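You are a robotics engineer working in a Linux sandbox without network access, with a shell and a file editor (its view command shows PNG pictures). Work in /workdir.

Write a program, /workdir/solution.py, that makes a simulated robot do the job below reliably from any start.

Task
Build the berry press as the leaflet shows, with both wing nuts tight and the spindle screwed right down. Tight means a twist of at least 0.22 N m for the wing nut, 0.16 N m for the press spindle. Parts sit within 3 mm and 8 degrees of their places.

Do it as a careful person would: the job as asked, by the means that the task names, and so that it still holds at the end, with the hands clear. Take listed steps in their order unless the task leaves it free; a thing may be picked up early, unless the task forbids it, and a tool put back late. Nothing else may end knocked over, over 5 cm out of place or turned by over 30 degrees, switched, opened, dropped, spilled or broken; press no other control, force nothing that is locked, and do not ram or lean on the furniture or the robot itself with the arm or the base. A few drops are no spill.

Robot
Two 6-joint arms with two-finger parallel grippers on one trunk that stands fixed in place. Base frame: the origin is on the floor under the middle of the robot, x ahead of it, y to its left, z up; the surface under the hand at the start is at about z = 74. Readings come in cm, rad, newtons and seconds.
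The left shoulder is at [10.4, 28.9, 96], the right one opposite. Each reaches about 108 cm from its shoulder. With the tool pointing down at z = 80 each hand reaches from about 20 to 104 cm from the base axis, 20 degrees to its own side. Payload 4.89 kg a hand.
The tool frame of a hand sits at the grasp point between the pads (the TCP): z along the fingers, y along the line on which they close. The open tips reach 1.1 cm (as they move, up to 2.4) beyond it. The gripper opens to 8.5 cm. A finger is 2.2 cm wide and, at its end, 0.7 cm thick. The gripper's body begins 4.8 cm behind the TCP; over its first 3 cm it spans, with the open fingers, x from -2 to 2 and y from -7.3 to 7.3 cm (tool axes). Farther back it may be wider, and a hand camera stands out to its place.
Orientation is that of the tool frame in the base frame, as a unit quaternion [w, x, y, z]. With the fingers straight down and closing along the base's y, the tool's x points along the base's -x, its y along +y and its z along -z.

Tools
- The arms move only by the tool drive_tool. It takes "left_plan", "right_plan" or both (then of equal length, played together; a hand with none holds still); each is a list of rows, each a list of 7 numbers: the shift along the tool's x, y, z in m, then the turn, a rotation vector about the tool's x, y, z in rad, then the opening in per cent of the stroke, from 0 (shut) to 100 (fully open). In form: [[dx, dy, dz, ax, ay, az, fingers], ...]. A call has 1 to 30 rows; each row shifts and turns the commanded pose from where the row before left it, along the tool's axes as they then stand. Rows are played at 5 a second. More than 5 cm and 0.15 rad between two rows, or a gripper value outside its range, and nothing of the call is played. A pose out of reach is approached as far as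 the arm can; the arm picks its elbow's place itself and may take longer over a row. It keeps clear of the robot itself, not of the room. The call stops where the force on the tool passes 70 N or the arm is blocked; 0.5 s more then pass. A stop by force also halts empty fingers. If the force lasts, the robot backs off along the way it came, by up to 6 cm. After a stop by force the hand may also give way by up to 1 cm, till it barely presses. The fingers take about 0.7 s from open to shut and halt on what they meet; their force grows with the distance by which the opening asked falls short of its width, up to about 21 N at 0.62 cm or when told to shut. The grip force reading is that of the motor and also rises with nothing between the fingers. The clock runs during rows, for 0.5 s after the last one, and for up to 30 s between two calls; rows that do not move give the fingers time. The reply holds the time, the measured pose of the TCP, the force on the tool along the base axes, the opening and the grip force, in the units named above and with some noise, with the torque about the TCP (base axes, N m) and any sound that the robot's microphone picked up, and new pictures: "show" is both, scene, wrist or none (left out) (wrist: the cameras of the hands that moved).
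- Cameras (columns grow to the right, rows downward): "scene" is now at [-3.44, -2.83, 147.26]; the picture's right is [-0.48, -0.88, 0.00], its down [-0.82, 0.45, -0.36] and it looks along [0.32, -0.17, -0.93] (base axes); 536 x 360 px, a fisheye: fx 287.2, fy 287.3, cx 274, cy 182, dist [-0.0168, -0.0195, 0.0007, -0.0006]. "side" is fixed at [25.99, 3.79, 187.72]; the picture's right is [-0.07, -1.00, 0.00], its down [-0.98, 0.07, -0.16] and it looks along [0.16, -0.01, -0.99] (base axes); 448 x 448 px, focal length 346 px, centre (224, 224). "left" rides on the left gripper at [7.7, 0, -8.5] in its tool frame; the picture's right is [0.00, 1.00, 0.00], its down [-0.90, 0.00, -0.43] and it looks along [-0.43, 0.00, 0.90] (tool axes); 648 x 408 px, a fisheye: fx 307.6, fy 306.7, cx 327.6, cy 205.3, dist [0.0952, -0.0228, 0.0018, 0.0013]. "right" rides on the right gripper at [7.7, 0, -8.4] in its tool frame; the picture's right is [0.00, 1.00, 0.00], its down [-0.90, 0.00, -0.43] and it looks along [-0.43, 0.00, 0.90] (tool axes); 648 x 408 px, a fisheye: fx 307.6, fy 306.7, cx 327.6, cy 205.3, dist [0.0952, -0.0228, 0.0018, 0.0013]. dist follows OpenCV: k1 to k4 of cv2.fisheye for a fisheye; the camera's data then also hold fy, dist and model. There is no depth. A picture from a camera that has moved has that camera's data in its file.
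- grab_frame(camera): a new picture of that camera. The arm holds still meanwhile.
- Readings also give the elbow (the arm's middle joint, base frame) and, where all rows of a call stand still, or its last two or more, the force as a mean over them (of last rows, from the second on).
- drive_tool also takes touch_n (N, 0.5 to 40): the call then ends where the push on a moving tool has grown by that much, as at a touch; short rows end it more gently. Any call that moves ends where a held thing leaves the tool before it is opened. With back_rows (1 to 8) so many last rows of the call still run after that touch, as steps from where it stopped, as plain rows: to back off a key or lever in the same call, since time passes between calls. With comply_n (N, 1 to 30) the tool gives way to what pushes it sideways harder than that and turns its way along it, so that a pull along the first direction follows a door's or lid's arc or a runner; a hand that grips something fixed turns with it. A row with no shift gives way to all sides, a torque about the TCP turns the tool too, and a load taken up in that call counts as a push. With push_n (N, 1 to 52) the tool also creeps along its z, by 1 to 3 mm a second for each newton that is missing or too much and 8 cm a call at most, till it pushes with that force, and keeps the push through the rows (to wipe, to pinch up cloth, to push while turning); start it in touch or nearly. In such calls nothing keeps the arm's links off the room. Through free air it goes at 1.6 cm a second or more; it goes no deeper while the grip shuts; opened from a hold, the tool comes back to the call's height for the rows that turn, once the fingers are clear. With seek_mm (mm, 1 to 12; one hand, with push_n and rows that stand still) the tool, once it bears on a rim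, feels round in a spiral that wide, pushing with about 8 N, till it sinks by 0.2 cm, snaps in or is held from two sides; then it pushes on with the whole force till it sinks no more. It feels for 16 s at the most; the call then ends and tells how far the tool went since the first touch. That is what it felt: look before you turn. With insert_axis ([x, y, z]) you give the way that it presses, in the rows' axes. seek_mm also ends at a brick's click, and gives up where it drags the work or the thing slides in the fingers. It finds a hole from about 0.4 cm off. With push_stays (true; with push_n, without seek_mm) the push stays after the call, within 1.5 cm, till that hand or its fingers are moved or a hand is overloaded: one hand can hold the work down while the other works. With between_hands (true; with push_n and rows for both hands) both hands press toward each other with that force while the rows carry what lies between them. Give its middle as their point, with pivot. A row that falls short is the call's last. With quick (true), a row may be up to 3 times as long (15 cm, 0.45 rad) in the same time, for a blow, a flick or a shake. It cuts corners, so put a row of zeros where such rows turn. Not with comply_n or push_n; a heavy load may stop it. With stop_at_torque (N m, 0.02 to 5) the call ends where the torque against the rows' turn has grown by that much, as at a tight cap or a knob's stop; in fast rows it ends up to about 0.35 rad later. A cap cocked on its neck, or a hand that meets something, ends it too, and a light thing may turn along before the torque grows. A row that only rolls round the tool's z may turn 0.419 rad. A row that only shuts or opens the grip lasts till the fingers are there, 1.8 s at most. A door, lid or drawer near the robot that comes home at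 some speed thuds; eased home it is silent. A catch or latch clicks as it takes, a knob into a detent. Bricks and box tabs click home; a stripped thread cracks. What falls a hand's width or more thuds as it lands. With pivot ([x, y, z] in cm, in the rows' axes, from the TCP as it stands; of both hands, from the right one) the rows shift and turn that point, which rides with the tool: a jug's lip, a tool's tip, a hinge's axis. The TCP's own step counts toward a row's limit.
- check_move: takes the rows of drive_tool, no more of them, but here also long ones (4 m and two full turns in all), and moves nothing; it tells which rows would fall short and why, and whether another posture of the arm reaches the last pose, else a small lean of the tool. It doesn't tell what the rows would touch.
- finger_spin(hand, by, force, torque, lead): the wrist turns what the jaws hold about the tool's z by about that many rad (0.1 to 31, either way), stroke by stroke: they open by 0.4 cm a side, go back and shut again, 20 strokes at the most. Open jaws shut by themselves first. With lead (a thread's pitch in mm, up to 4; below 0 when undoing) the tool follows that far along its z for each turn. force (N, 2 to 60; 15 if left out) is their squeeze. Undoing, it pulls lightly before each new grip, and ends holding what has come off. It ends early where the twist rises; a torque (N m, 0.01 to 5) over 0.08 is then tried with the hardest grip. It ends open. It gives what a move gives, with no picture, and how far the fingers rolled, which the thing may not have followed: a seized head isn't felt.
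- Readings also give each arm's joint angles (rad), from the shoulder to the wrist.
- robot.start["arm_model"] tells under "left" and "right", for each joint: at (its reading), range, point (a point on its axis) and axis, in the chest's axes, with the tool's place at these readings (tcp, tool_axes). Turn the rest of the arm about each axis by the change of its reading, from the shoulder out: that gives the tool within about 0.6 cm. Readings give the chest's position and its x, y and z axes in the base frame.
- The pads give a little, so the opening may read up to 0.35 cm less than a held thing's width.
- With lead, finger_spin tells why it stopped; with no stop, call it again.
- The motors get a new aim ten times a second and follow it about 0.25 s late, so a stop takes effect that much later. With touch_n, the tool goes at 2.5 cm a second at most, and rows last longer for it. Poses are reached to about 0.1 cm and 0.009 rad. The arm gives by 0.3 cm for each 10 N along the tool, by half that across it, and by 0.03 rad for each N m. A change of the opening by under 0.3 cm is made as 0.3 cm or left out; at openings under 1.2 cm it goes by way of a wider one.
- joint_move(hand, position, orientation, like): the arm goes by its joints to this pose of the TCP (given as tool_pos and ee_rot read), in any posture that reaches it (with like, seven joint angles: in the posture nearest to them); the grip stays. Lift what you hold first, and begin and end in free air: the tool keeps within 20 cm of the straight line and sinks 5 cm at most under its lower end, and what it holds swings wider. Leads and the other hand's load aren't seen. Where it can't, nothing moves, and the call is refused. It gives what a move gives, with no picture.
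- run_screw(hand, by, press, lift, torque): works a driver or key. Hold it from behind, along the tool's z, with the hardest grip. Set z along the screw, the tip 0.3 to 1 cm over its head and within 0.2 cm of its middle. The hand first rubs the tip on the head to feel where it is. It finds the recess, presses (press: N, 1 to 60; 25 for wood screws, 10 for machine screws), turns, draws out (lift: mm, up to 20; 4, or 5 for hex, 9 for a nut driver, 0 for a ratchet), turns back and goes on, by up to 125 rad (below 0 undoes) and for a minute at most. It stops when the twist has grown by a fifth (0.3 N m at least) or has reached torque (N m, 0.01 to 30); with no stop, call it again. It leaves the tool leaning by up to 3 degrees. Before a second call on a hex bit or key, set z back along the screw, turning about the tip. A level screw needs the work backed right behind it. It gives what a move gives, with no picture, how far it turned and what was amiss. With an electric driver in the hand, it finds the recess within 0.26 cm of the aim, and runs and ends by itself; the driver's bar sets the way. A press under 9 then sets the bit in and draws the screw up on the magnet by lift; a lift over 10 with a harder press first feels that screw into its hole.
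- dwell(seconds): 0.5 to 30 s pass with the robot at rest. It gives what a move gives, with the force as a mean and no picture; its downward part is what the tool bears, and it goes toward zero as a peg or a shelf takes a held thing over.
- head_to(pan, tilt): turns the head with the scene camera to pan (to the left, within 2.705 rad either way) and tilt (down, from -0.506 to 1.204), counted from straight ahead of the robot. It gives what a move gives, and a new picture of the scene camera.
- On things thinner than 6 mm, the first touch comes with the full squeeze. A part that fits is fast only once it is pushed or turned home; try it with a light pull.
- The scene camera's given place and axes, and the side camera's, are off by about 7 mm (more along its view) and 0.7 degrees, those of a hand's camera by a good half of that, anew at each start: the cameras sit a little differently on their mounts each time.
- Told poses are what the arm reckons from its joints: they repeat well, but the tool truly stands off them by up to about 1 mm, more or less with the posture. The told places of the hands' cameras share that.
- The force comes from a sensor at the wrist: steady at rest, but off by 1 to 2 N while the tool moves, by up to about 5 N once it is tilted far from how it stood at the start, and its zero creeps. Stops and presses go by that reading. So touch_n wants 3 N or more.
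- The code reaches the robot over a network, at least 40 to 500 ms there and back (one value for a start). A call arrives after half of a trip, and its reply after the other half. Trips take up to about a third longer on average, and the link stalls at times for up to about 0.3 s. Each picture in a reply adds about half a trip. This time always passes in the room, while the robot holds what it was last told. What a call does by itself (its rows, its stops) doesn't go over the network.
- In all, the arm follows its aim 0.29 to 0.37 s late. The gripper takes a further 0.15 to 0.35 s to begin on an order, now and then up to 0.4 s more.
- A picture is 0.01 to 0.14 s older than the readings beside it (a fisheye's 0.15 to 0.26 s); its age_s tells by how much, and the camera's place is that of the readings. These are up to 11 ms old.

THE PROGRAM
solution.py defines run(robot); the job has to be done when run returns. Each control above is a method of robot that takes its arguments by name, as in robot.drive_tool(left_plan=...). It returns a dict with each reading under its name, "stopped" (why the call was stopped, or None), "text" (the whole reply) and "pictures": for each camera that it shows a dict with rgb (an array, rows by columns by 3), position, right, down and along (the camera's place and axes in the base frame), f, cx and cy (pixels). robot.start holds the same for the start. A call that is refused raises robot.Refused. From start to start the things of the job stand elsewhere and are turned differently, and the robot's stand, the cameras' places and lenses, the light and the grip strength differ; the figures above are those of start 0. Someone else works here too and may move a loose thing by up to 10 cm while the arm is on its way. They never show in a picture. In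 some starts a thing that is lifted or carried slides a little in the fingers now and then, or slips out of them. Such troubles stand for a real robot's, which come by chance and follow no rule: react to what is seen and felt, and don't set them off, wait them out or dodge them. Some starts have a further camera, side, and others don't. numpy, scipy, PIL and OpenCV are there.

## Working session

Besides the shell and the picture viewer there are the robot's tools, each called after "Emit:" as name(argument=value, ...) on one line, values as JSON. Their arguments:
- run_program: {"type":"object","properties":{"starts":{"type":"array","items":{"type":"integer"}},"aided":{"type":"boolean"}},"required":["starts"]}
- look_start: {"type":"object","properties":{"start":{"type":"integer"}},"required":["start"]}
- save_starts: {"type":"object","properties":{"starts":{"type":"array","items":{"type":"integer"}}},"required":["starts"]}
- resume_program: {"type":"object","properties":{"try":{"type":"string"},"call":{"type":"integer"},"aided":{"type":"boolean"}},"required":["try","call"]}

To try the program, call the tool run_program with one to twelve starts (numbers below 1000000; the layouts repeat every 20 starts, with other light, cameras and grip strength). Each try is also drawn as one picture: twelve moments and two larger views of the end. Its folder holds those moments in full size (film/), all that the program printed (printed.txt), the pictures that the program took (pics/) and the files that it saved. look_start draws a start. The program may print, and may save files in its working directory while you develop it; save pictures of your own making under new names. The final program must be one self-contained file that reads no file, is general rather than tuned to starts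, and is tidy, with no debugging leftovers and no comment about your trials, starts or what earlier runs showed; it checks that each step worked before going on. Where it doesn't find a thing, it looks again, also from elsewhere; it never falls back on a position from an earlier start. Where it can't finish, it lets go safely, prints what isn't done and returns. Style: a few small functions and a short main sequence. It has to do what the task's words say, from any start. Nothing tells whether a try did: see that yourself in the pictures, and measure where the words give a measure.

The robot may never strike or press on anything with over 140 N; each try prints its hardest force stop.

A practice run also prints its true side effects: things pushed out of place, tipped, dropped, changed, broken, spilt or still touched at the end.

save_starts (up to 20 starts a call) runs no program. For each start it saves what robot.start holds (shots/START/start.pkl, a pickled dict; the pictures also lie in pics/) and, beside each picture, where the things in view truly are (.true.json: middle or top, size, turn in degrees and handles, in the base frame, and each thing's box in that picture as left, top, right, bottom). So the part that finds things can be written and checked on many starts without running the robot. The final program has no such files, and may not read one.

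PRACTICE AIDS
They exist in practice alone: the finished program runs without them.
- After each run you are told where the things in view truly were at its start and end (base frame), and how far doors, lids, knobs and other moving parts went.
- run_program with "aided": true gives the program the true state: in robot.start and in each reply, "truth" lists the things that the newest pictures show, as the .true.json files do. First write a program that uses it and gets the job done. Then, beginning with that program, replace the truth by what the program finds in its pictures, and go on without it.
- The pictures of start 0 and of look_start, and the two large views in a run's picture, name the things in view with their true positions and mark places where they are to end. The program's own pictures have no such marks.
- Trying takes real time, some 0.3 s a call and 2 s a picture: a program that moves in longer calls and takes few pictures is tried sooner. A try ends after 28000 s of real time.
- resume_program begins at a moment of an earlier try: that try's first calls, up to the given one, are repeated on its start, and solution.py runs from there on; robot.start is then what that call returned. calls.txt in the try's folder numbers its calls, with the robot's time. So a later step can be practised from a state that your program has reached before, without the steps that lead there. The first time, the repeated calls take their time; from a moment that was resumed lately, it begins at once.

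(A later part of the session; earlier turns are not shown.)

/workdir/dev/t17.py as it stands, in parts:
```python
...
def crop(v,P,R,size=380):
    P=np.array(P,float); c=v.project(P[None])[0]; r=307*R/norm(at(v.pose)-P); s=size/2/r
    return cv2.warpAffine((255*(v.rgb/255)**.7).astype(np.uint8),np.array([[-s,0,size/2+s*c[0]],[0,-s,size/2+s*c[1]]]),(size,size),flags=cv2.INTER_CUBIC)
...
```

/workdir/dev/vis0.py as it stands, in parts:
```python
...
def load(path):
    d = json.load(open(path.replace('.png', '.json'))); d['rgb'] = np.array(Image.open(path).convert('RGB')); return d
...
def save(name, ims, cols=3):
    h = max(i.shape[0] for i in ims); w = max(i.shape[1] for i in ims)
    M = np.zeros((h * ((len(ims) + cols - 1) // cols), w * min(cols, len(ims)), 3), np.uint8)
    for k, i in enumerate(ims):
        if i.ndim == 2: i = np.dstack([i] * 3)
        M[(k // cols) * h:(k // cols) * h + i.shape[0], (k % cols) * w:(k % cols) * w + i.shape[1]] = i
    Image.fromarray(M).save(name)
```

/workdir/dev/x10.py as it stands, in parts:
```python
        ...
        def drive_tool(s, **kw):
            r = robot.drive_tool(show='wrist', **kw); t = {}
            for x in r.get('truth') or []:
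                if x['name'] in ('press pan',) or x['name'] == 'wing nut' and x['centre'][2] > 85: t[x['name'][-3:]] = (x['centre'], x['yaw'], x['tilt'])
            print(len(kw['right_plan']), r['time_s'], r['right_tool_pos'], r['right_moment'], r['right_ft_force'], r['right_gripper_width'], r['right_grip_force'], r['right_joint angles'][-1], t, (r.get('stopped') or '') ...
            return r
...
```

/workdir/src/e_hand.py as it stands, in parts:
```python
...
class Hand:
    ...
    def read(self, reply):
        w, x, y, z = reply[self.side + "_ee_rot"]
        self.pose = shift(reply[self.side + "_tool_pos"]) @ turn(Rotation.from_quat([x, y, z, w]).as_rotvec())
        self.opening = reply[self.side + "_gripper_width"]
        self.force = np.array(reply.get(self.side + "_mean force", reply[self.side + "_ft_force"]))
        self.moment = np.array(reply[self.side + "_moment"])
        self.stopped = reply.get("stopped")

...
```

```bash
cd /workdir && cp solution.py dev/solution_030.py && cat > solution.py <<'EOF'
import numpy as np
np.set_printoptions(precision=3, suppress=True, linewidth=200)
def run(robot):
    for rows in (1, 2, 5):
        m = []
        for k in range(20):
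            r = robot.drive_tool(right_plan=[[0,0,0,0,0,0,100]]*rows)
            m.append(r["right_moment"][2])
        print(rows, np.mean(m).round(3), np.std(m).round(3), np.array(m))
    print(r["text"])
    m = []
    for k in range(20):
        r = robot.dwell(seconds=1.0)
        m.append(r["right_moment"][2])
    print('dwell', np.mean(m).round(3), np.std(m).round(3), np.array(m))
    print(r["text"])
EOF
grep -il "strip\|crack" runs/*/printed.txt runs/*/log.txt 2>/dev/null | head
```

```text
(no output)
```

Emit:
run_program(starts=[128])

```text
start 128: the program ran to its end; ended at 112 s after 80 calls; force stops 0; side effects: none; picture: runs/031_start128/film.png
truly, at the start (base frame, cm): press pan middle [42.5, -7.2, 81.6], turned -95.0 degrees; pressing plate middle [38.7, 14.9, 76.8], turned 89.0 degrees; oak stave middle [53.4, 30.6, 78.6], turned -112.0 degrees; oak stave middle [51.6, 26.0, 78.6], turned -112.0 degrees; oak stave middle [49.7, 21.3, 78.6], turned -112.0 degrees; oak stave middle [47.8, 16.7, 78.6], turned -112.0 degrees; oak stave middle [58.3, 28.6, 78.6], turned -112.0 degrees; oak stave middle [56.4, 24.0, 78.6], turned -112.0 degrees; oak stave middle [54.5, 19.4, 78.6], turned -112.0 degrees; oak stave middle [52.6, 14.7, 78.6], turned -112.0 degrees; steel hoop middle [49.5, -32.6, 74.9], turned 84.0 degrees; press beam middle [26.8, -7.9, 75.1], turned -99.0 degrees; wing nut middle [34.7, -33.2, 75.1], turned -169.0 degrees; wing nut middle [24.3, -32.5, 75.1], turned 13.0 degrees; press spindle middle [35.7, -52.0, 75.6], turned -171.0 degrees; press leaflet middle [71.4, -16.7, 87.3], turned -87.0 degrees
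truly, at the end (base frame, cm): press pan middle [42.5, -7.2, 81.6], turned -95.0 degrees; pressing plate middle [38.7, 14.9, 76.8], turned 89.0 degrees; oak stave middle [53.4, 30.6, 78.6], turned -112.0 degrees; oak stave middle [51.6, 26.0, 78.6], turned -112.0 degrees; oak stave middle [49.7, 21.3, 78.6], turned -112.0 degrees; oak stave middle [47.8, 16.7, 78.6], turned -112.0 degrees; oak stave middle [58.3, 28.6, 78.6], turned -112.0 degrees; oak stave middle [56.4, 24.0, 78.6], turned -112.0 degrees; oak stave middle [54.5, 19.4, 78.6], turned -112.0 degrees; oak stave middle [52.6, 14.7, 78.6], turned -112.0 degrees; steel hoop middle [49.5, -32.6, 74.9], turned 84.0 degrees; press beam middle [26.8, -7.9, 75.1], turned -99.0 degrees; wing nut middle [34.7, -33.2, 75.1], turned -169.0 degrees; wing nut middle [24.3, -32.5, 75.1], turned 13.0 degrees; press spindle middle [35.7, -52.0, 75.6], turned -171.0 degrees; press leaflet middle [71.4, -16.7, 87.3], turned -87.0 degrees
1 0.0 0.004 [ 0.    0.    0.01  0.    0.    0.    0.    0.   -0.01  0.    0.    0.    0.    0.    0.    0.    0.    0.01  0.    0.  ]
2 -0.001 0.005 [ 0.01 -0.01  0.    0.    0.    0.    0.    0.    0.    0.   -0.01  0.    0.    0.    0.01  0.    0.   -0.01 -0.01  0.  ]
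5 -0.005 0.005 [ 0.   -0.01 -0.01 -0.01  0.    0.   -0.01 -0.01  0.   -0.01 -0.01  0.   -0.01  0.   -0.01  0.    0.    0.    0.   -0.01]
time_s: 79.7
left_tool_pos: [52.87, 32.6, 102.98]
left_ee_rot: [0.0, 0.0, 1.0, 0.0]
left_ft_force: [-0.2, 0.0, 0.1]
left_mean force: [-0.02, -0.15, 0.19]
left_moment: [0.01, -0.02, 0.0]
left_gripper_width: 8.53
left_grip_force: 0.0
left_joint angles: [-0.087, -0.04, 0.0, 1.902, 1.862, 1.571, -0.087]
left_elbow: [4.4, 41.2, 138.48]
right_tool_pos: [61.78, -26.06, 99.21]
right_ee_rot: [0.0, 0.0, 1.0, 0.0]
right_ft_force: [-0.3, 0.3, -0.4]
right_mean force: [-0.05, 0.17, -0.1]
right_moment: [-0.04, -0.05, -0.01]
right_gripper_width: 8.53
right_grip_force: 0.1
right_joint angles: [0.045, 0.232, 0.0, 1.702, 1.936, 1.571, 0.045]
right_elbow: [15.7, -40.91, 137.39]
right joints allow a turn about the tool's z of: [2.967, -2.967]
chest position: [-0.02, -0.02, 96.02]
chest axes: [[1.0, 0.0, 0.0], [0.0, 1.0, 0.0], [0.0, 0.0, 1.0]]
head pan, tilt: [-0.166, 1.04]
dwell -0.005 0.007 [ 0.   -0.01  0.    0.    0.01  0.    0.    0.   -0.01 -0.01  0.   -0.01 -0.01  0.   -0.01 -0.01 -0.02  0.   -0.01 -0.01]
time_s: 112.2
left_tool_pos: [52.87, 32.6, 102.98]
left_ee_rot: [0.0, 0.0, 1.0, 0.0]
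left_ft_force: [0.0, -0.2, 0.4]
left_mean force: [-0.06, -0.14, 0.11]
left_moment: [0.03, 0.0, 0.0]
left_gripper_width: 8.53
left_grip_force: 0.0
left_joint angles: [-0.087, -0.04, 0.0, 1.902, 1.862, 1.571, -0.087]
left_elbow: [4.4, 41.2, 138.48]
right_tool_pos: [61.78, -26.06, 99.21]
right_ee_rot: [0.0, 0.0, 1.0, 0.0]
right_ft_force: [-0.1, 0.1, 0.1]
right_mean force: [-0.08, 0.04, -0.11]
right_moment: [-0.01, 0.0, -0.01]
right_gripper_width: 8.53
right_grip_force: 0.0
right_joint angles: [0.045, 0.232, 0.0, 1.702, 1.936, 1.571, 0.045]
right_elbow: [15.7, -40.91, 137.39]
chest position: [-0.02, -0.02, 96.02]
chest axes: [[1.0, 0.0, 0.0], [0.0, 1.0, 0.0], [0.0, 0.0, 1.0]]
head pan, tilt: [-0.166, 1.04]
```

```bash
cd /workdir && cat src/*.py > solution.py && python3 - <<'EOF'
import ast,re
s=open('solution.py').read()
t=ast.parse(s)
L=s.split('\n')
print(len(L), max(map(len,L)))
# blank lines before top-level defs / section headers
for i,l in enumerate(L):
    if l.startswith('# ----'):
        print(i+1, [L[i-k]=='' for k in (3,2,1)], l[-40:])
    if (l.startswith('def ') or l.startswith('class ')) and not (L[i-1]=='' and (L[i-2]=='' or L[i-2].startswith('#'))): print('blank', i+1, l)
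    if l.rstrip()!=l: print('trailing', i+1)
# unused names
names=[n.name for n in ast.walk(t) if isinstance(n,(ast.FunctionDef,ast.ClassDef))]+[x.id for n in t.body if isinstance(n,ast.Assign) for tt in n.targets for x in ast.walk(tt) if isinstance(x,ast.Name)]
names+=[a.asname or a.name for n in t.body if isinstance(n,(ast.Import,ast.ImportFrom)) for a in n.names]
for n in set(names):
    if len(re.findall(r'\b'+n+r'\b',s))<2: print('unused',n)
print([l for l in L if re.search(r'open\(|truth|pickle|print\(',l)])
EOF
python3 -m pyflakes solution.py 2>&1 | head; python3 -m pycodestyle --max-line-length=120 solution.py 2>&1 | head
```

```text
1112 118
24 [False, True, True] ---------------------------------- poses
92 [False, True, True] ------------------------------- pictures
226 [False, True, True] ----------------------- the parts' edges
379 [False, True, True] ------------ finding things on the table
505 [False, True, True] ------------------------------- the arms
628 [False, True, True] ------- how each part is held and put in
695 [False, True, True] ------------- keeping track of the table
808 [False, True, True] -------------------- picking and placing
982 [False, True, True] ------------------------------- screwing
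1036 [False, True, True] --------------- the steps of the leaflet
unused run
['            print(f"Trying again: {mishap}.")', '            print(f"Trying again: {mishap}.")', '            print(f"Stopped at \'{name}\': {failure}. Not done:", ", ".join(name for name, _ in STEPS[done:]))', '        print("The press is built.")']
python3.13: No module named pyflakes
python3.13: No module named pycodestyle
```

Emit:
run_program(starts=[140,141,142,143,144,145,146,147,148,149,150,151])

```text
start 140: the program ran to its end; ended at 1268 s after 599 calls; force stops 0; side effects: none; picture: runs/032_start140/film.png
truly, at the start (base frame, cm): press pan middle [45.4, -0.9, 81.6], turned -84.0 degrees; pressing plate middle [28.0, 23.0, 76.8], turned -179.0 degrees; oak stave middle [45.5, 38.2, 78.6], turned -75.0 degrees; oak stave middle [46.8, 33.4, 78.6], turned -75.0 degrees; oak stave middle [48.1, 28.6, 78.6], turned -75.0 degrees; oak stave middle [49.4, 23.7, 78.6], turned -75.0 degrees; oak stave middle [50.5, 39.6, 78.6], turned -75.0 degrees; oak stave middle [51.8, 34.8, 78.6], turned -75.0 degrees; oak stave middle [53.1, 29.9, 78.6], turned -75.0 degrees; oak stave middle [54.4, 25.1, 78.6], turned -75.0 degrees; steel hoop middle [54.2, -29.4, 74.9], turned -101.0 degrees; press beam middle [23.7, -1.0, 75.1], turned 112.0 degrees; wing nut middle [25.6, -22.4, 75.1], turned -66.0 degrees; wing nut middle [33.9, -30.0, 75.1], turned -133.0 degrees; press spindle middle [27.4, -44.9, 75.6], turned -175.0 degrees; press leaflet middle [73.0, 6.0, 87.3], turned -94.0 degrees
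truly, at the end (base frame, cm): press pan middle [45.5, -1.0, 81.6], turned -84.0 degrees; pressing plate middle [46.8, -0.9, 80.2], turned 157.0 degrees; oak stave middle [41.6, -1.4, 79.4], turned -84.0 degrees; oak stave middle [42.7, 2.4, 79.4], turned 51.0 degrees; oak stave middle [47.2, -6.0, 79.4], turned 6.0 degrees; oak stave middle [46.1, 4.3, 79.4], turned 6.0 degrees; oak stave middle [50.0, 3.2, 79.4], turned -39.0 degrees; oak stave middle [51.9, -0.3, 79.4], turned -84.0 degrees; oak stave middle [50.7, -4.1, 79.4], turned 51.0 degrees; oak stave middle [43.4, -4.9, 79.4], turned -39.0 degrees; steel hoop middle [46.7, -0.8, 82.8], turned -5.0 degrees; press beam middle [46.7, -0.7, 87.3], turned 96.0 degrees; wing nut middle [47.8, -11.2, 89.1], turned 162.0 degrees; wing nut middle [45.6, 9.5, 89.1], turned -65.0 degrees; press spindle middle [46.7, -0.7, 87.3], turned -145.0 degrees; spindle block middle [42.0, -36.0, 76.8], turned -90.0 degrees
The press is built.

start 141: the program ran to its end; ended at 1282 s after 662 calls; force stops 0; side effects: none; picture: runs/032_start141/film.png
truly, at the start (base frame, cm): press pan middle [46.8, -7.6, 81.6], turned -84.0 degrees; pressing plate middle [35.7, 27.2, 76.8], turned -123.0 degrees; oak stave middle [48.6, 26.2, 78.6], turned -70.0 degrees; oak stave middle [50.3, 21.5, 78.6], turned -70.0 degrees; oak stave middle [52.0, 16.8, 78.6], turned -70.0 degrees; oak stave middle [53.7, 12.1, 78.6], turned -70.0 degrees; oak stave middle [53.5, 28.0, 78.6], turned -70.0 degrees; oak stave middle [55.2, 23.3, 78.6], turned -70.0 degrees; oak stave middle [56.9, 18.6, 78.6], turned -70.0 degrees; oak stave middle [58.6, 13.9, 78.6], turned -70.0 degrees; steel hoop middle [46.6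, -31.9, 74.9], turned 117.0 degrees; press beam middle [25.7, 3.3, 75.1], turned 76.0 degrees; wing nut middle [33.1, -32.5, 75.1], turned -66.0 degrees; wing nut middle [28.4, -35.6, 75.1], turned -98.0 degrees; press spindle middle [46.4, -50.2, 75.6], turned 2.0 degrees; stave rack middle [53.6, 20.0, 75.2], turned -70.0 degrees
truly, at the end (base frame, cm): press pan middle [46.8, -7.6, 81.6], turned -84.0 degrees; pressing plate middle [48.1, -7.4, 80.2], turned -145.0 degrees; oak stave middle [42.9, -7.9, 79.4], turned -84.0 degrees; oak stave middle [44.0, -4.2, 79.4], turned 51.0 degrees; oak stave middle [48.6, -12.6, 79.4], turned 6.0 degrees; oak stave middle [47.5, -2.2, 79.4], turned 6.0 degrees; oak stave middle [51.3, -3.4, 79.4], turned -39.0 degrees; oak stave middle [53.3, -6.9, 79.4], turned -85.0 degrees; oak stave middle [52.1, -10.7, 79.4], turned 51.0 degrees; oak stave middle [44.8, -11.4, 79.4], turned -39.0 degrees; steel hoop middle [48.0, -7.4, 82.8], turned -177.0 degrees; press beam middle [48.1, -7.5, 87.3], turned 96.0 degrees; wing nut middle [47.0, 2.9, 89.1], turned -64.0 degrees; wing nut middle [49.1, -17.8, 89.1], turned -90.0 degrees; press spindle middle [48.1, -7.5, 87.3], turned -158.0 degrees; spindle block middle [45.1, -45.8, 76.8], turned -59.0 degrees
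The press is built.

start 142: the program ran to its end; ended at 1409 s after 671 calls; force stops 0; side effects: none; picture: runs/032_start142/film.png
truly, at the start (base frame, cm): press pan middle [45.7, -1.3, 81.6], turned -94.0 degrees; pressing plate middle [29.1, 24.3, 76.8], turned -70.0 degrees; oak stave middle [42.3, 33.8, 78.6], turned -98.0 degrees; oak stave middle [41.6, 28.8, 78.6], turned -98.0 degrees; oak stave middle [40.9, 23.9, 78.6], turned -98.0 degrees; oak stave middle [40.2, 18.9, 78.6], turned -98.0 degrees; oak stave middle [47.5, 33.0, 78.6], turned -98.0 degrees; oak stave middle [46.8, 28.1, 78.6], turned -98.0 degrees; oak stave middle [46.0, 23.1, 78.6], turned -98.0 degrees; oak stave middle [45.3, 18.2, 78.6], turned -98.0 degrees; steel hoop middle [45.8, -27.9, 74.9], turned -97.0 degrees; press beam middle [25.5, -1.5, 75.1], turned -106.0 degrees; wing nut middle [27.9, -23.5, 75.1], turned -62.0 degrees; wing nut middle [23.5, -34.4, 75.1], turned -59.0 degrees; press spindle middle [54.5, -46.5, 75.6], turned -134.0 degrees; press leaflet middle [75.0, -17.3, 87.3], turned -93.0 degrees
truly, at the end (base frame, cm): press pan middle [45.7, -1.3, 81.6], turned -94.0 degrees; pressing plate middle [47.0, -1.5, 80.2], turned -104.0 degrees; oak stave middle [41.7, -1.1, 79.4], turned 86.0 degrees; oak stave middle [43.5, 2.5, 79.4], turned -139.0 degrees; oak stave middle [46.6, -6.6, 79.4], turned 176.0 degrees; oak stave middle [47.3, 3.7, 79.4], turned -4.0 degrees; oak stave middle [50.9, 2.0, 79.4], turned 131.0 degrees; oak stave middle [52.1, -1.7, 79.4], turned 86.0 degrees; oak stave middle [50.4, -5.3, 79.4], turned -139.0 degrees; oak stave middle [43.1, -4.8, 79.4], turned -49.0 degrees; steel hoop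 middle [46.9, -1.4, 82.8], turned -13.0 degrees; press beam middle [46.9, -1.3, 87.3], turned -94.0 degrees; wing nut middle [47.6, 9.0, 89.1], turned 177.0 degrees; wing nut middle [46.3, -11.8, 89.1], turned 105.0 degrees; press spindle middle [46.9, -1.3, 87.3], turned -130.0 degrees; spindle block middle [42.0, -41.0, 76.8], turned -90.0 degrees
Trying again: the beam is no longer where it was.
The press is built.

start 143: the program ran to its end; ended at 1295 s after 577 calls; force stops 0; side effects: none; picture: runs/032_start143/film.png
truly, at the start (base frame, cm): press pan middle [47.7, -8.8, 81.6], turned -175.0 degrees; pressing plate middle [35.8, 24.7, 76.8], turned -129.0 degrees; oak stave middle [50.1, 30.1, 78.6], turned -76.0 degrees; oak stave middle [51.3, 25.3, 78.6], turned -76.0 degrees; oak stave middle [52.5, 20.4, 78.6], turned -76.0 degrees; oak stave middle [53.7, 15.6, 78.6], turned -76.0 degrees; oak stave middle [55.1, 31.4, 78.6], turned -76.0 degrees; oak stave middle [56.4, 26.5, 78.6], turned -76.0 degrees; oak stave middle [57.6, 21.7, 78.6], turned -76.0 degrees; oak stave middle [58.8, 16.8, 78.6], turned -76.0 degrees; steel hoop middle [54.3, -33.8, 74.9], turned -177.0 degrees; press beam middle [31.1, -12.0, 75.1], turned -87.0 degrees; wing nut middle [41.4, -29.8, 75.1], turned 161.0 degrees; wing nut middle [41.9, -35.2, 75.1], turned 134.0 degrees; press spindle middle [62.5, -48.6, 75.6], turned -134.0 degrees; stave rack middle [54.4, 23.5, 75.2], turned -76.0 degrees
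truly, at the end (base frame, cm): press pan middle [47.7, -8.8, 81.6], turned -175.0 degrees; pressing plate middle [47.7, -10.1, 80.2], turned -154.0 degrees; oak stave middle [47.4, -4.9, 79.4], turned 5.0 degrees; oak stave middle [51.2, -6.1, 79.4], turned -39.0 degrees; oak stave middle [42.7, -10.6, 79.4], turned -85.0 degrees; oak stave middle [53.0, -9.6, 79.4], turned -85.0 degrees; oak stave middle [51.8, -13.4, 79.4], turned -129.0 degrees; oak stave middle [48.3, -15.2, 79.4], turned 6.0 degrees; oak stave middle [44.5, -14.1, 79.4], turned -39.0 degrees; oak stave middle [43.8, -6.8, 79.4], turned -130.0 degrees; steel hoop middle [47.8, -10.0, 82.8], turned -165.0 degrees; press beam middle [47.9, -10.1, 87.3], turned -174.0 degrees; wing nut middle [58.2, -9.1, 89.1], turned 95.0 degrees; wing nut middle [37.5, -11.0, 89.1], turned 106.0 degrees; press spindle middle [47.9, -10.1, 87.3], turned -150.0 degrees; spindle block middle [47.0, -46.0, 76.8], turned -90.0 degrees
The press is built.

start 144: the program ran to its end; ended at 1266 s after 567 calls; force stops 0; side effects: none; picture: runs/032_start144/film.png
truly, at the start (base frame, cm): press pan middle [57.4, -4.5, 81.6], turned -178.0 degrees; pressing plate middle [43.0, 23.1, 76.8], turned 48.0 degrees; oak stave middle [62.3, 29.9, 78.6], turned -93.0 degrees; oak stave middle [62.0, 24.9, 78.6], turned -93.0 degrees; oak stave middle [61.7, 19.9, 78.6], turned -93.0 degrees; oak stave middle [61.4, 14.9, 78.6], turned -93.0 degrees; oak stave middle [67.5, 29.6, 78.6], turned -93.0 degrees; oak stave middle [67.2, 24.6, 78.6], turned -93.0 degrees; oak stave middle [66.9, 19.6, 78.6], turned -93.0 degrees; oak stave middle [66.6, 14.6, 78.6], turned -93.0 degrees;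 steel hoop middle [60.9, -28.9, 74.9], turned 155.0 degrees; press beam middle [34.2, 1.8, 75.1], turned 80.0 degrees; wing nut middle [37.5, -23.1, 75.1], turned 96.0 degrees; wing nut middle [39.6, -35.9, 75.1], turned 12.0 degrees; press spindle middle [67.0, -56.2, 75.6], turned -71.0 degrees; stave rack middle [64.5, 22.2, 75.2], turned -93.0 degrees
truly, at the end (base frame, cm): press pan middle [57.4, -4.5, 81.6], turned -178.0 degrees; pressing plate middle [57.3, -5.8, 80.2], turned 19.0 degrees; oak stave middle [57.2, -0.6, 79.4], turned -178.0 degrees; oak stave middle [60.9, -2.0, 79.4], turned -43.0 degrees; oak stave middle [52.2, -5.9, 79.4], turned -88.0 degrees; oak stave middle [62.6, -5.6, 79.4], turned -88.0 degrees; oak stave middle [61.2, -9.3, 79.4], turned -133.0 degrees; oak stave middle [57.5, -10.9, 79.4], turned 2.0 degrees; oak stave middle [53.8, -9.5, 79.4], turned -43.0 degrees; oak stave middle [53.6, -2.2, 79.4], turned 47.0 degrees; steel hoop middle [57.4, -5.7, 82.8], turned 157.0 degrees; press beam middle [57.5, -5.8, 87.3], turned -178.0 degrees; wing nut middle [67.8, -5.4, 89.1], turned 101.0 degrees; wing nut middle [47.0, -6.1, 89.1], turned 102.0 degrees; press spindle middle [57.5, -5.8, 87.3], turned -154.0 degrees; spindle block middle [52.0, -46.0, 76.8], turned -90.0 degrees
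The press is built.

start 145: the program ran to its end; ended at 1501 s after 684 calls; force stops 0; side effects: none; picture: runs/032_start145/film.png
truly, at the start (base frame, cm): press pan middle [51.9, -8.4, 81.6], turned -103.0 degrees; pressing plate middle [32.7, 19.8, 76.8], turned 97.0 degrees; oak stave middle [53.7, 29.1, 78.6], turned -116.0 degrees; oak stave middle [51.5, 24.6, 78.6], turned -116.0 degrees; oak stave middle [49.3, 20.1, 78.6], turned -116.0 degrees; oak stave middle [47.1, 15.6, 78.6], turned -116.0 degrees; oak stave middle [58.4, 26.8, 78.6], turned -116.0 degrees; oak stave middle [56.2, 22.3, 78.6], turned -116.0 degrees; oak stave middle [54.0, 17.8, 78.6], turned -116.0 degrees; oak stave middle [51.7, 13.3, 78.6], turned -116.0 degrees; steel hoop middle [55.4, -32.5, 74.9], turned -26.0 degrees; press beam middle [28.6, -1.7, 75.1], turned -83.0 degrees; wing nut middle [36.2, -25.7, 75.1], turned -170.0 degrees; wing nut middle [34.7, -35.0, 75.1], turned 155.0 degrees; press spindle middle [55.7, -49.3, 75.6], turned 60.0 degrees; stave rack middle [52.7, 21.2, 75.2], turned -116.0 degrees
truly, at the end (base frame, cm): press pan middle [51.9, -8.4, 81.6], turned -103.0 degrees; pressing plate middle [53.0, -8.7, 80.2], turned 84.0 degrees; oak stave middle [48.1, -7.5, 79.4], turned 77.0 degrees; oak stave middle [50.3, -4.3, 79.4], turned -148.0 degrees; oak stave middle [51.9, -13.8, 79.4], turned 167.0 degrees; oak stave middle [54.3, -3.7, 79.4], turned 167.0 degrees; oak stave middle [57.5, -6.0, 79.4], turned 122.0 degrees; oak stave middle [58.1, -9.9, 79.4], turned 77.0 degrees; oak stave middle [55.8, -13.2, 79.4], turned -148.0 degrees; oak stave middle [48.7, -11.4, 79.4], turned 122.0 degrees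; steel hoop middle [53.2, -8.7, 82.8], turned 52.0 degrees; press beam middle [53.1, -8.7, 87.3], turned -103.0 degrees; wing nut middle [50.8, -18.9, 89.1], turned -95.0 degrees; wing nut middle [55.4, 1.4, 89.1], turned 106.0 degrees; press spindle middle [53.1, -8.7, 87.3], turned -160.0 degrees; spindle block middle [47.0, -46.0, 76.8], turned -90.0 degrees
Trying again: the wing nut is no longer where it was.
The press is built.

start 146: the program ran to its end; ended at 1313 s after 584 calls; force stops 0; side effects: none; picture: runs/032_start146/film.png
truly, at the start (base frame, cm): press pan middle [59.1, -7.2, 81.6], turned -4.0 degrees; pressing plate middle [52.1, 13.8, 76.8], turned 116.0 degrees; oak stave middle [68.3, 28.3, 78.6], turned -103.0 degrees; oak stave middle [67.2, 23.5, 78.6], turned -103.0 degrees; oak stave middle [66.1, 18.6, 78.6], turned -103.0 degrees; oak stave middle [65.1, 13.7, 78.6], turned -103.0 degrees; oak stave middle [73.4, 27.2, 78.6], turned -103.0 degrees; oak stave middle [72.3, 22.3, 78.6], turned -103.0 degrees; oak stave middle [71.2, 17.4, 78.6], turned -103.0 degrees; oak stave middle [70.1, 12.6, 78.6], turned -103.0 degrees; steel hoop middle [58.2, -29.8, 74.9], turned -65.0 degrees; press beam middle [39.5, -5.7, 75.1], turned -92.0 degrees; wing nut middle [44.1, -26.3, 75.1], turned 99.0 degrees; wing nut middle [38.6, -28.4, 75.1], turned 158.0 degrees; press spindle middle [42.6, -42.8, 75.6], turned 60.0 degrees; spindle block middle [57.0, -46.0, 76.8], turned -90.0 degrees
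truly, at the end (base frame, cm): press pan middle [59.1, -7.2, 81.6], turned -4.0 degrees; pressing plate middle [59.1, -6.0, 80.2], turned 112.0 degrees; oak stave middle [59.5, -0.8, 79.4], turned 176.0 degrees; oak stave middle [63.1, -2.5, 79.4], turned 131.0 degrees; oak stave middle [54.0, -5.6, 79.4], turned 86.0 degrees; oak stave middle [64.3, -6.3, 79.4], turned -94.0 degrees; oak stave middle [62.6, -9.9, 79.4], turned -139.0 degrees; oak stave middle [58.8, -11.2, 79.4], turned 176.0 degrees; oak stave middle [55.3, -9.3, 79.4], turned 131.0 degrees; oak stave middle [55.8, -2.0, 79.4], turned 41.0 degrees; steel hoop middle [59.3, -5.9, 82.8], turned -70.0 degrees; press beam middle [59.2, -5.9, 87.3], turned 176.0 degrees; wing nut middle [69.6, -6.7, 89.1], turned 94.0 degrees; wing nut middle [48.8, -5.3, 89.1], turned 59.0 degrees; press spindle middle [59.2, -5.9, 87.3], turned -146.0 degrees; spindle block middle [57.0, -46.0, 76.8], turned -90.0 degrees
The press is built.

start 147: the program ran to its end; ended at 1247 s after 637 calls; force stops 0; side effects: none; picture: runs/032_start147/film.png
truly, at the start (base frame, cm): press pan middle [53.1, -7.9, 81.6], turned -104.0 degrees; pressing plate middle [34.9, 18.0, 76.8], turned 167.0 degrees; oak stave middle [52.6, 30.3, 78.6], turned -87.0 degrees; oak stave middle [52.9, 25.3, 78.6], turned -87.0 degrees; oak stave middle [53.2, 20.3, 78.6], turned -87.0 degrees; oak stave middle [53.5, 15.3, 78.6], turned -87.0 degrees; oak stave middle [57.8, 30.6, 78.6], turned -87.0 degrees; oak stave middle [58.1, 25.6, 78.6], turned -87.0 degrees; oak stave middle [58.4, 20.6, 78.6], turned -87.0 degrees; oak stave middle [58.7, 15.6, 78.6], turned -87.0 degrees; steel hoop middle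 [49.8, -33.0, 74.9], turned 25.0 degrees; press beam middle [31.8, -12.2, 75.1], turned -110.0 degrees; wing nut middle [33.5, -27.6, 75.1], turned -13.0 degrees; wing nut middle [32.1, -40.8, 75.1], turned 78.0 degrees; press spindle middle [34.5, -49.0, 75.6], turned -176.0 degrees; stave rack middle [55.7, 23.0, 75.2], turned -87.0 degrees
truly, at the end (base frame, cm): press pan middle [53.1, -7.9, 81.6], turned -104.0 degrees; pressing plate middle [54.3, -8.1, 80.2], turned 153.0 degrees; oak stave middle [49.3, -6.9, 79.4], turned -104.0 degrees; oak stave middle [51.6, -3.8, 79.4], turned 31.0 degrees; oak stave middle [53.0, -13.3, 79.4], turned -14.0 degrees; oak stave middle [55.6, -3.2, 79.4], turned -14.0 degrees; oak stave middle [58.8, -5.6, 79.4], turned -59.0 degrees; oak stave middle [59.3, -9.5, 79.4], turned -104.0 degrees; oak stave middle [57.0, -12.7, 79.4], turned 31.0 degrees; oak stave middle [49.8, -10.9, 79.4], turned -59.0 degrees; steel hoop middle [54.3, -8.3, 82.8], turned 101.0 degrees; press beam middle [54.3, -8.2, 87.3], turned -105.0 degrees; wing nut middle [56.9, 1.8, 89.1], turned -74.0 degrees; wing nut middle [51.8, -18.3, 89.1], turned 90.0 degrees; press spindle middle [54.3, -8.2, 87.3], turned -144.0 degrees; spindle block middle [47.0, -46.0, 76.8], turned -90.0 degrees
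The press is built.

start 148: the program ran to its end; ended at 1340 s after 643 calls; force stops 0; side effects: none; picture: runs/032_start148/film.png
truly, at the start (base frame, cm): press pan middle [42.5, -7.2, 81.6], turned -95.0 degrees; pressing plate middle [38.7, 14.9, 76.8], turned 89.0 degrees; oak stave middle [53.4, 30.6, 78.6], turned -112.0 degrees; oak stave middle [51.6, 26.0, 78.6], turned -112.0 degrees; oak stave middle [49.7, 21.3, 78.6], turned -112.0 degrees; oak stave middle [47.8, 16.7, 78.6], turned -112.0 degrees; oak stave middle [58.3, 28.6, 78.6], turned -112.0 degrees; oak stave middle [56.4, 24.0, 78.6], turned -112.0 degrees; oak stave middle [54.5, 19.4, 78.6], turned -112.0 degrees; oak stave middle [52.6, 14.7, 78.6], turned -112.0 degrees; steel hoop middle [49.5, -32.6, 74.9], turned 84.0 degrees; press beam middle [26.8, -7.9, 75.1], turned -99.0 degrees; wing nut middle [34.7, -33.2, 75.1], turned -169.0 degrees; wing nut middle [24.3, -32.5, 75.1], turned 13.0 degrees; press spindle middle [35.7, -52.0, 75.6], turned -171.0 degrees; press leaflet middle [71.4, -16.7, 87.3], turned -87.0 degrees
truly, at the end (base frame, cm): press pan middle [42.5, -7.2, 81.6], turned -95.0 degrees; pressing plate middle [43.6, -7.3, 80.2], turned 83.0 degrees; oak stave middle [38.6, -6.8, 79.4], turned 84.0 degrees; oak stave middle [40.4, -3.3, 79.4], turned -141.0 degrees; oak stave middle [43.3, -12.5, 79.4], turned 174.0 degrees; oak stave middle [44.2, -2.2, 79.4], turned -5.0 degrees; oak stave middle [47.7, -4.0, 79.4], turned 129.0 degrees; oak stave middle [48.9, -7.8, 79.4], turned 85.0 degrees; oak stave middle [47.0, -11.3, 79.4], turned -141.0 degrees; oak stave middle [39.7, -10.6, 79.4], turned 129.0 degrees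; steel hoop middle [43.8, -7.3, 82.8], turned 168.0 degrees; press beam middle [43.7, -7.2, 87.3], turned -96.0 degrees; wing nut middle [44.7, 3.0, 89.1], turned -98.0 degrees; wing nut middle [42.7, -17.7, 89.1], turned 94.0 degrees; press spindle middle [43.7, -7.2, 87.3], turned -138.0 degrees; spindle block middle [42.0, -46.0, 76.8], turned -90.0 degrees
The press is built.

start 149: the program ran to its end; ended at 1351 s after 600 calls; force stops 0; side effects: none; picture: runs/032_start149/film.png
truly, at the start (base frame, cm): press pan middle [50.3, -9.7, 81.6], turned 72.0 degrees; pressing plate middle [35.1, 21.4, 76.8], turned -143.0 degrees; oak stave middle [51.0, 22.3, 78.6], turned -58.0 degrees; oak stave middle [53.6, 18.1, 78.6], turned -58.0 degrees; oak stave middle [56.2, 13.8, 78.6], turned -58.0 degrees; oak stave middle [58.9, 9.5, 78.6], turned -58.0 degrees; oak stave middle [55.4, 25.0, 78.6], turned -58.0 degrees; oak stave middle [58.0, 20.8, 78.6], turned -58.0 degrees; oak stave middle [60.7, 16.5, 78.6], turned -58.0 degrees; oak stave middle [63.3, 12.3, 78.6], turned -58.0 degrees; steel hoop middle [47.7, -33.6, 74.9], turned 84.0 degrees; press beam middle [31.7, 1.5, 75.1], turned 96.0 degrees; wing nut middle [36.8, -28.4, 75.1], turned -59.0 degrees; wing nut middle [28.3, -27.3, 75.1], turned -52.0 degrees; press spindle middle [56.3, -54.1, 75.6], turned -108.0 degrees; press leaflet middle [79.9, -6.7, 87.3], turned -84.0 degrees
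truly, at the end (base frame, cm): press pan middle [50.3, -9.7, 81.6], turned 72.0 degrees; pressing plate middle [49.1, -9.3, 80.2], turned 171.0 degrees; oak stave middle [44.2, -7.6, 79.4], turned -108.0 degrees; oak stave middle [46.8, -4.6, 79.4], turned 27.0 degrees; oak stave middle [47.5, -14.2, 79.4], turned -18.0 degrees; oak stave middle [50.7, -4.4, 79.4], turned -18.0 degrees; oak stave middle [53.7, -6.9, 79.4], turned -63.0 degrees; oak stave middle [54.0, -10.9, 79.4], turned -109.0 degrees; oak stave middle [51.4, -13.9, 79.4], turned 27.0 degrees; oak stave middle [44.4, -11.6, 79.4], turned -63.0 degrees; steel hoop middle [48.9, -9.3, 82.8], turned 158.0 degrees; press beam middle [49.0, -9.3, 87.3], turned 71.0 degrees; wing nut middle [52.4, 0.6, 89.1], turned -70.0 degrees; wing nut middle [45.8, -19.1, 89.1], turned -89.0 degrees; press spindle middle [49.0, -9.3, 87.3], turned -58.0 degrees; spindle block middle [55.5, -47.8, 76.8], turned -67.0 degrees
The press is built.

start 150: the program ran to its end; ended at 1274 s after 594 calls; force stops 0; side effects: none; picture: runs/032_start150/film.png
truly, at the start (base frame, cm): press pan middle [66.1, -1.8, 81.6], turned -82.0 degrees; pressing plate middle [48.9, 18.6, 76.8], turned 160.0 degrees; oak stave middle [65.2, 31.5, 78.6], turned -88.0 degrees; oak stave middle [65.3, 26.5, 78.6], turned -88.0 degrees; oak stave middle [65.5, 21.5, 78.6], turned -88.0 degrees; oak stave middle [65.7, 16.5, 78.6], turned -88.0 degrees; oak stave middle [70.4, 31.6, 78.6], turned -88.0 degrees; oak stave middle [70.5, 26.7, 78.6], turned -88.0 degrees; oak stave middle [70.7, 21.7, 78.6], turned -88.0 degrees; oak stave middle [70.9, 16.7, 78.6], turned -88.0 degrees; steel hoop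 middle [64.5, -26.5, 74.9], turned -104.0 degrees; press beam middle [47.6, -1.0, 75.1], turned -83.0 degrees; wing nut middle [51.3, -30.6, 75.1], turned -56.0 degrees; wing nut middle [45.1, -31.0, 75.1], turned 63.0 degrees; press spindle middle [57.9, -50.4, 75.6], turned -171.0 degrees; stave rack middle [68.0, 24.1, 75.2], turned -88.0 degrees
truly, at the end (base frame, cm): press pan middle [66.1, -1.8, 81.6], turned -82.0 degrees; pressing plate middle [67.3, -1.6, 80.2], turned 138.0 degrees; oak stave middle [62.2, -2.3, 79.4], turned 98.0 degrees; oak stave middle [63.2, 1.6, 79.4], turned 53.0 degrees; oak stave middle [68.1, -6.8, 79.4], turned 8.0 degrees; oak stave middle [66.7, 3.5, 79.4], turned 7.0 degrees; oak stave middle [70.5, 2.5, 79.4], turned 142.0 degrees; oak stave middle [72.5, -0.9, 79.4], turned -82.0 degrees; oak stave middle [71.5, -4.8, 79.4], turned 53.0 degrees; oak stave middle [64.2, -5.8, 79.4], turned -37.0 degrees; steel hoop middle [67.4, -1.6, 82.8], turned -6.0 degrees; press beam middle [67.3, -1.5, 87.3], turned -82.0 degrees; wing nut middle [66.0, 8.7, 89.1], turned -116.0 degrees; wing nut middle [68.7, -11.9, 89.1], turned 97.0 degrees; press spindle middle [67.3, -1.5, 87.3], turned -142.0 degrees; spindle block middle [62.0, -41.0, 76.8], turned -90.0 degrees
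The press is built.

start 151: the program ran to its end; ended at 1182 s after 587 calls; force stops 0; side effects: none; picture: runs/032_start151/film.png
truly, at the start (base frame, cm): press pan middle [48.3, 2.5, 81.6], turned -9.0 degrees; pressing plate middle [37.0, 25.1, 76.8], turned 166.0 degrees; oak stave middle [49.3, 37.8, 78.6], turned -76.0 degrees; oak stave middle [50.6, 33.0, 78.6], turned -76.0 degrees; oak stave middle [51.8, 28.1, 78.6], turned -76.0 degrees; oak stave middle [53.1, 23.3, 78.6], turned -76.0 degrees; oak stave middle [54.3, 39.1, 78.6], turned -76.0 degrees; oak stave middle [55.6, 34.3, 78.6], turned -76.0 degrees; oak stave middle [56.8, 29.4, 78.6], turned -76.0 degrees; oak stave middle [58.1, 24.6, 78.6], turned -76.0 degrees; steel hoop middle [55.8, -22.5, 74.9], turned -79.0 degrees; press beam middle [27.4, 17.4, 75.1], turned -94.0 degrees; wing nut middle [30.9, -4.5, 75.1], turned -58.0 degrees; wing nut middle [34.1, -18.7, 75.1], turned 67.0 degrees; press spindle middle [35.6, -41.9, 75.6], turned -167.0 degrees; stave rack middle [53.7, 31.2, 75.2], turned -76.0 degrees
truly, at the end (base frame, cm): press pan middle [48.3, 2.5, 81.6], turned -9.0 degrees; pressing plate middle [48.6, 3.6, 80.2], turned 127.0 degrees; oak stave middle [47.7, -1.4, 79.4], turned -10.0 degrees; oak stave middle [44.3, 0.7, 79.4], turned -55.0 degrees; oak stave middle [53.7, 2.8, 79.4], turned -100.0 degrees; oak stave middle [43.4, 4.6, 79.4], turned -99.0 degrees; oak stave middle [45.5, 8.0, 79.4], turned 36.0 degrees; oak stave middle [49.4, 8.8, 79.4], turned -10.0 degrees; oak stave middle [52.8, 6.7, 79.4], turned -54.0 degrees; oak stave middle [51.5, -0.6, 79.4], turned 35.0 degrees; steel hoop middle [48.6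, 3.6, 82.8], turned -87.0 degrees; press beam middle [48.6, 3.7, 87.3], turned -10.0 degrees; wing nut middle [38.3, 5.4, 89.1], turned -62.0 degrees; wing nut middle [58.8, 2.0, 89.1], turned 108.0 degrees; press spindle middle [48.6, 3.7, 87.3], turned -135.0 degrees; spindle block middle [47.0, -36.0, 76.8], turned -90.0 degrees
The press is built.
```

```bash
cd /workdir && cat src/*.py | cmp - solution.py && cmp solution.py runs/032_start151/solution.py && echo "solution.py is the tried final build"; for d in runs/032_*; do echo "$d: $(tr '\n' '|' < $d/printed.txt)"; done; ls runs/032_start145 runs/032_start145/film 2>/dev/null | head -40
```

```text
solution.py is the tried final build
runs/032_start140: The press is built.|
runs/032_start141: The press is built.|
runs/032_start142: Trying again: the beam is no longer where it was.|The press is built.|
runs/032_start143: The press is built.|
runs/032_start144: The press is built.|
runs/032_start145: Trying again: the wing nut is no longer where it was.|The press is built.|
runs/032_start146: The press is built.|
runs/032_start147: The press is built.|
runs/032_start148: The press is built.|
runs/032_start149: The press is built.|
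runs/032_start150: The press is built.|
runs/032_start151: The press is built.|
runs/032_start145:
calls.txt
film
film.png
pics
printed.txt
solution.py

runs/032_start145/film:
00_0s.png
01_59s.png
02_103s.png
03_178s.png
04_248s.png
05_344s.png
06_537s.png
07_737s.png
08_964s.png
09_1133s.png
10_1327s.png
11_1501s.png
```

View /workdir/runs/032_start149/film.png

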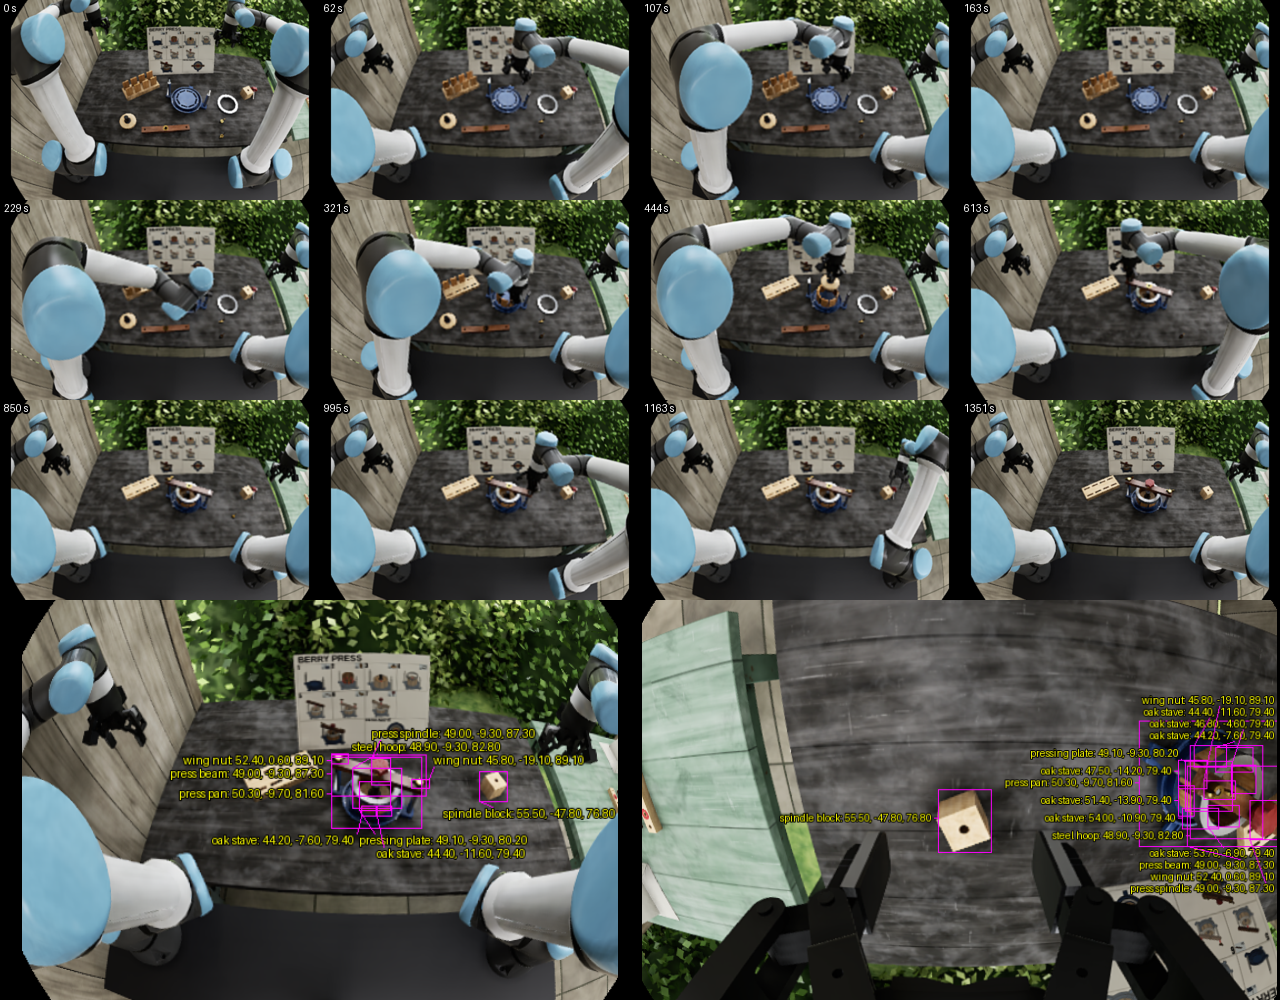

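```bash
cd /workdir && python3 - <<'EOF'
import glob, json
for s in (1, 9):
    for f in sorted(glob.glob(f'shots/{s}/**/*.true.json', recursive=True)):
        d = json.load(open(f))
        things = d if isinstance(d, list) else next(v for v in d.values() if isinstance(v, list))
        for t in things:
            if 'block' in t.get('name', ''):
                print(s, f.split('/')[-1], {k: v for k, v in t.items() if k in ('name', 'centre', 'middle', 'yaw', 'tilt')})
EOF
cmp solution.py runs/032_start151/solution.py && echo unchanged
```

```text
unchanged
```

View /workdir/runs/032_start145/film.png

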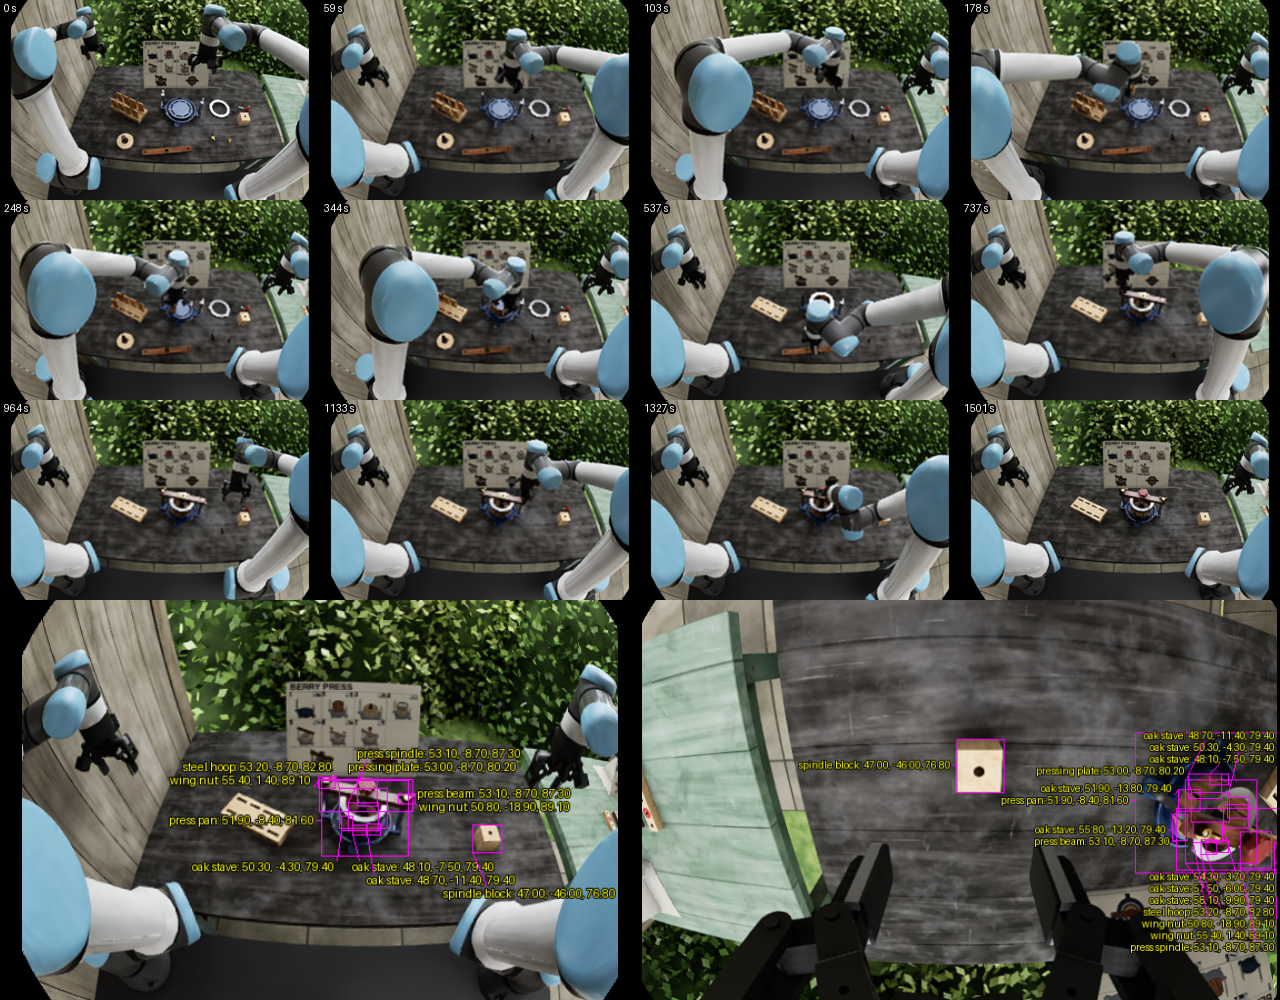

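```bash
cd /workdir && python3 - <<'EOF'
import glob
from PIL import Image
rows=[]
for s in (141,149):
    f=sorted(glob.glob(f'runs/032_start{s}/film/*.png'))
    ims=[Image.open(f[k]).convert('RGB') for k in (0,3,-1)]
    w,h=ims[0].size
    print(s,w,h,f[0],f[3],f[-1])
    rows.append([im.crop((int(.66*w),int(.33*h),int(.90*w),int(.66*h))).resize((420,380),Image.LANCZOS) for im in ims])
out=Image.new('RGB',(1260,760))
for r,row in enumerate(rows):
    for c,im in enumerate(row): out.paste(im,(420*c,380*r))
out.save('dev/block_check.png')
EOF
```

```text
141 640 400 runs/032_start141/film/00_0s.png runs/032_start141/film/03_154s.png runs/032_start141/film/11_1282s.png
149 640 400 runs/032_start149/film/00_0s.png runs/032_start149/film/03_163s.png runs/032_start149/film/11_1351s.png
```

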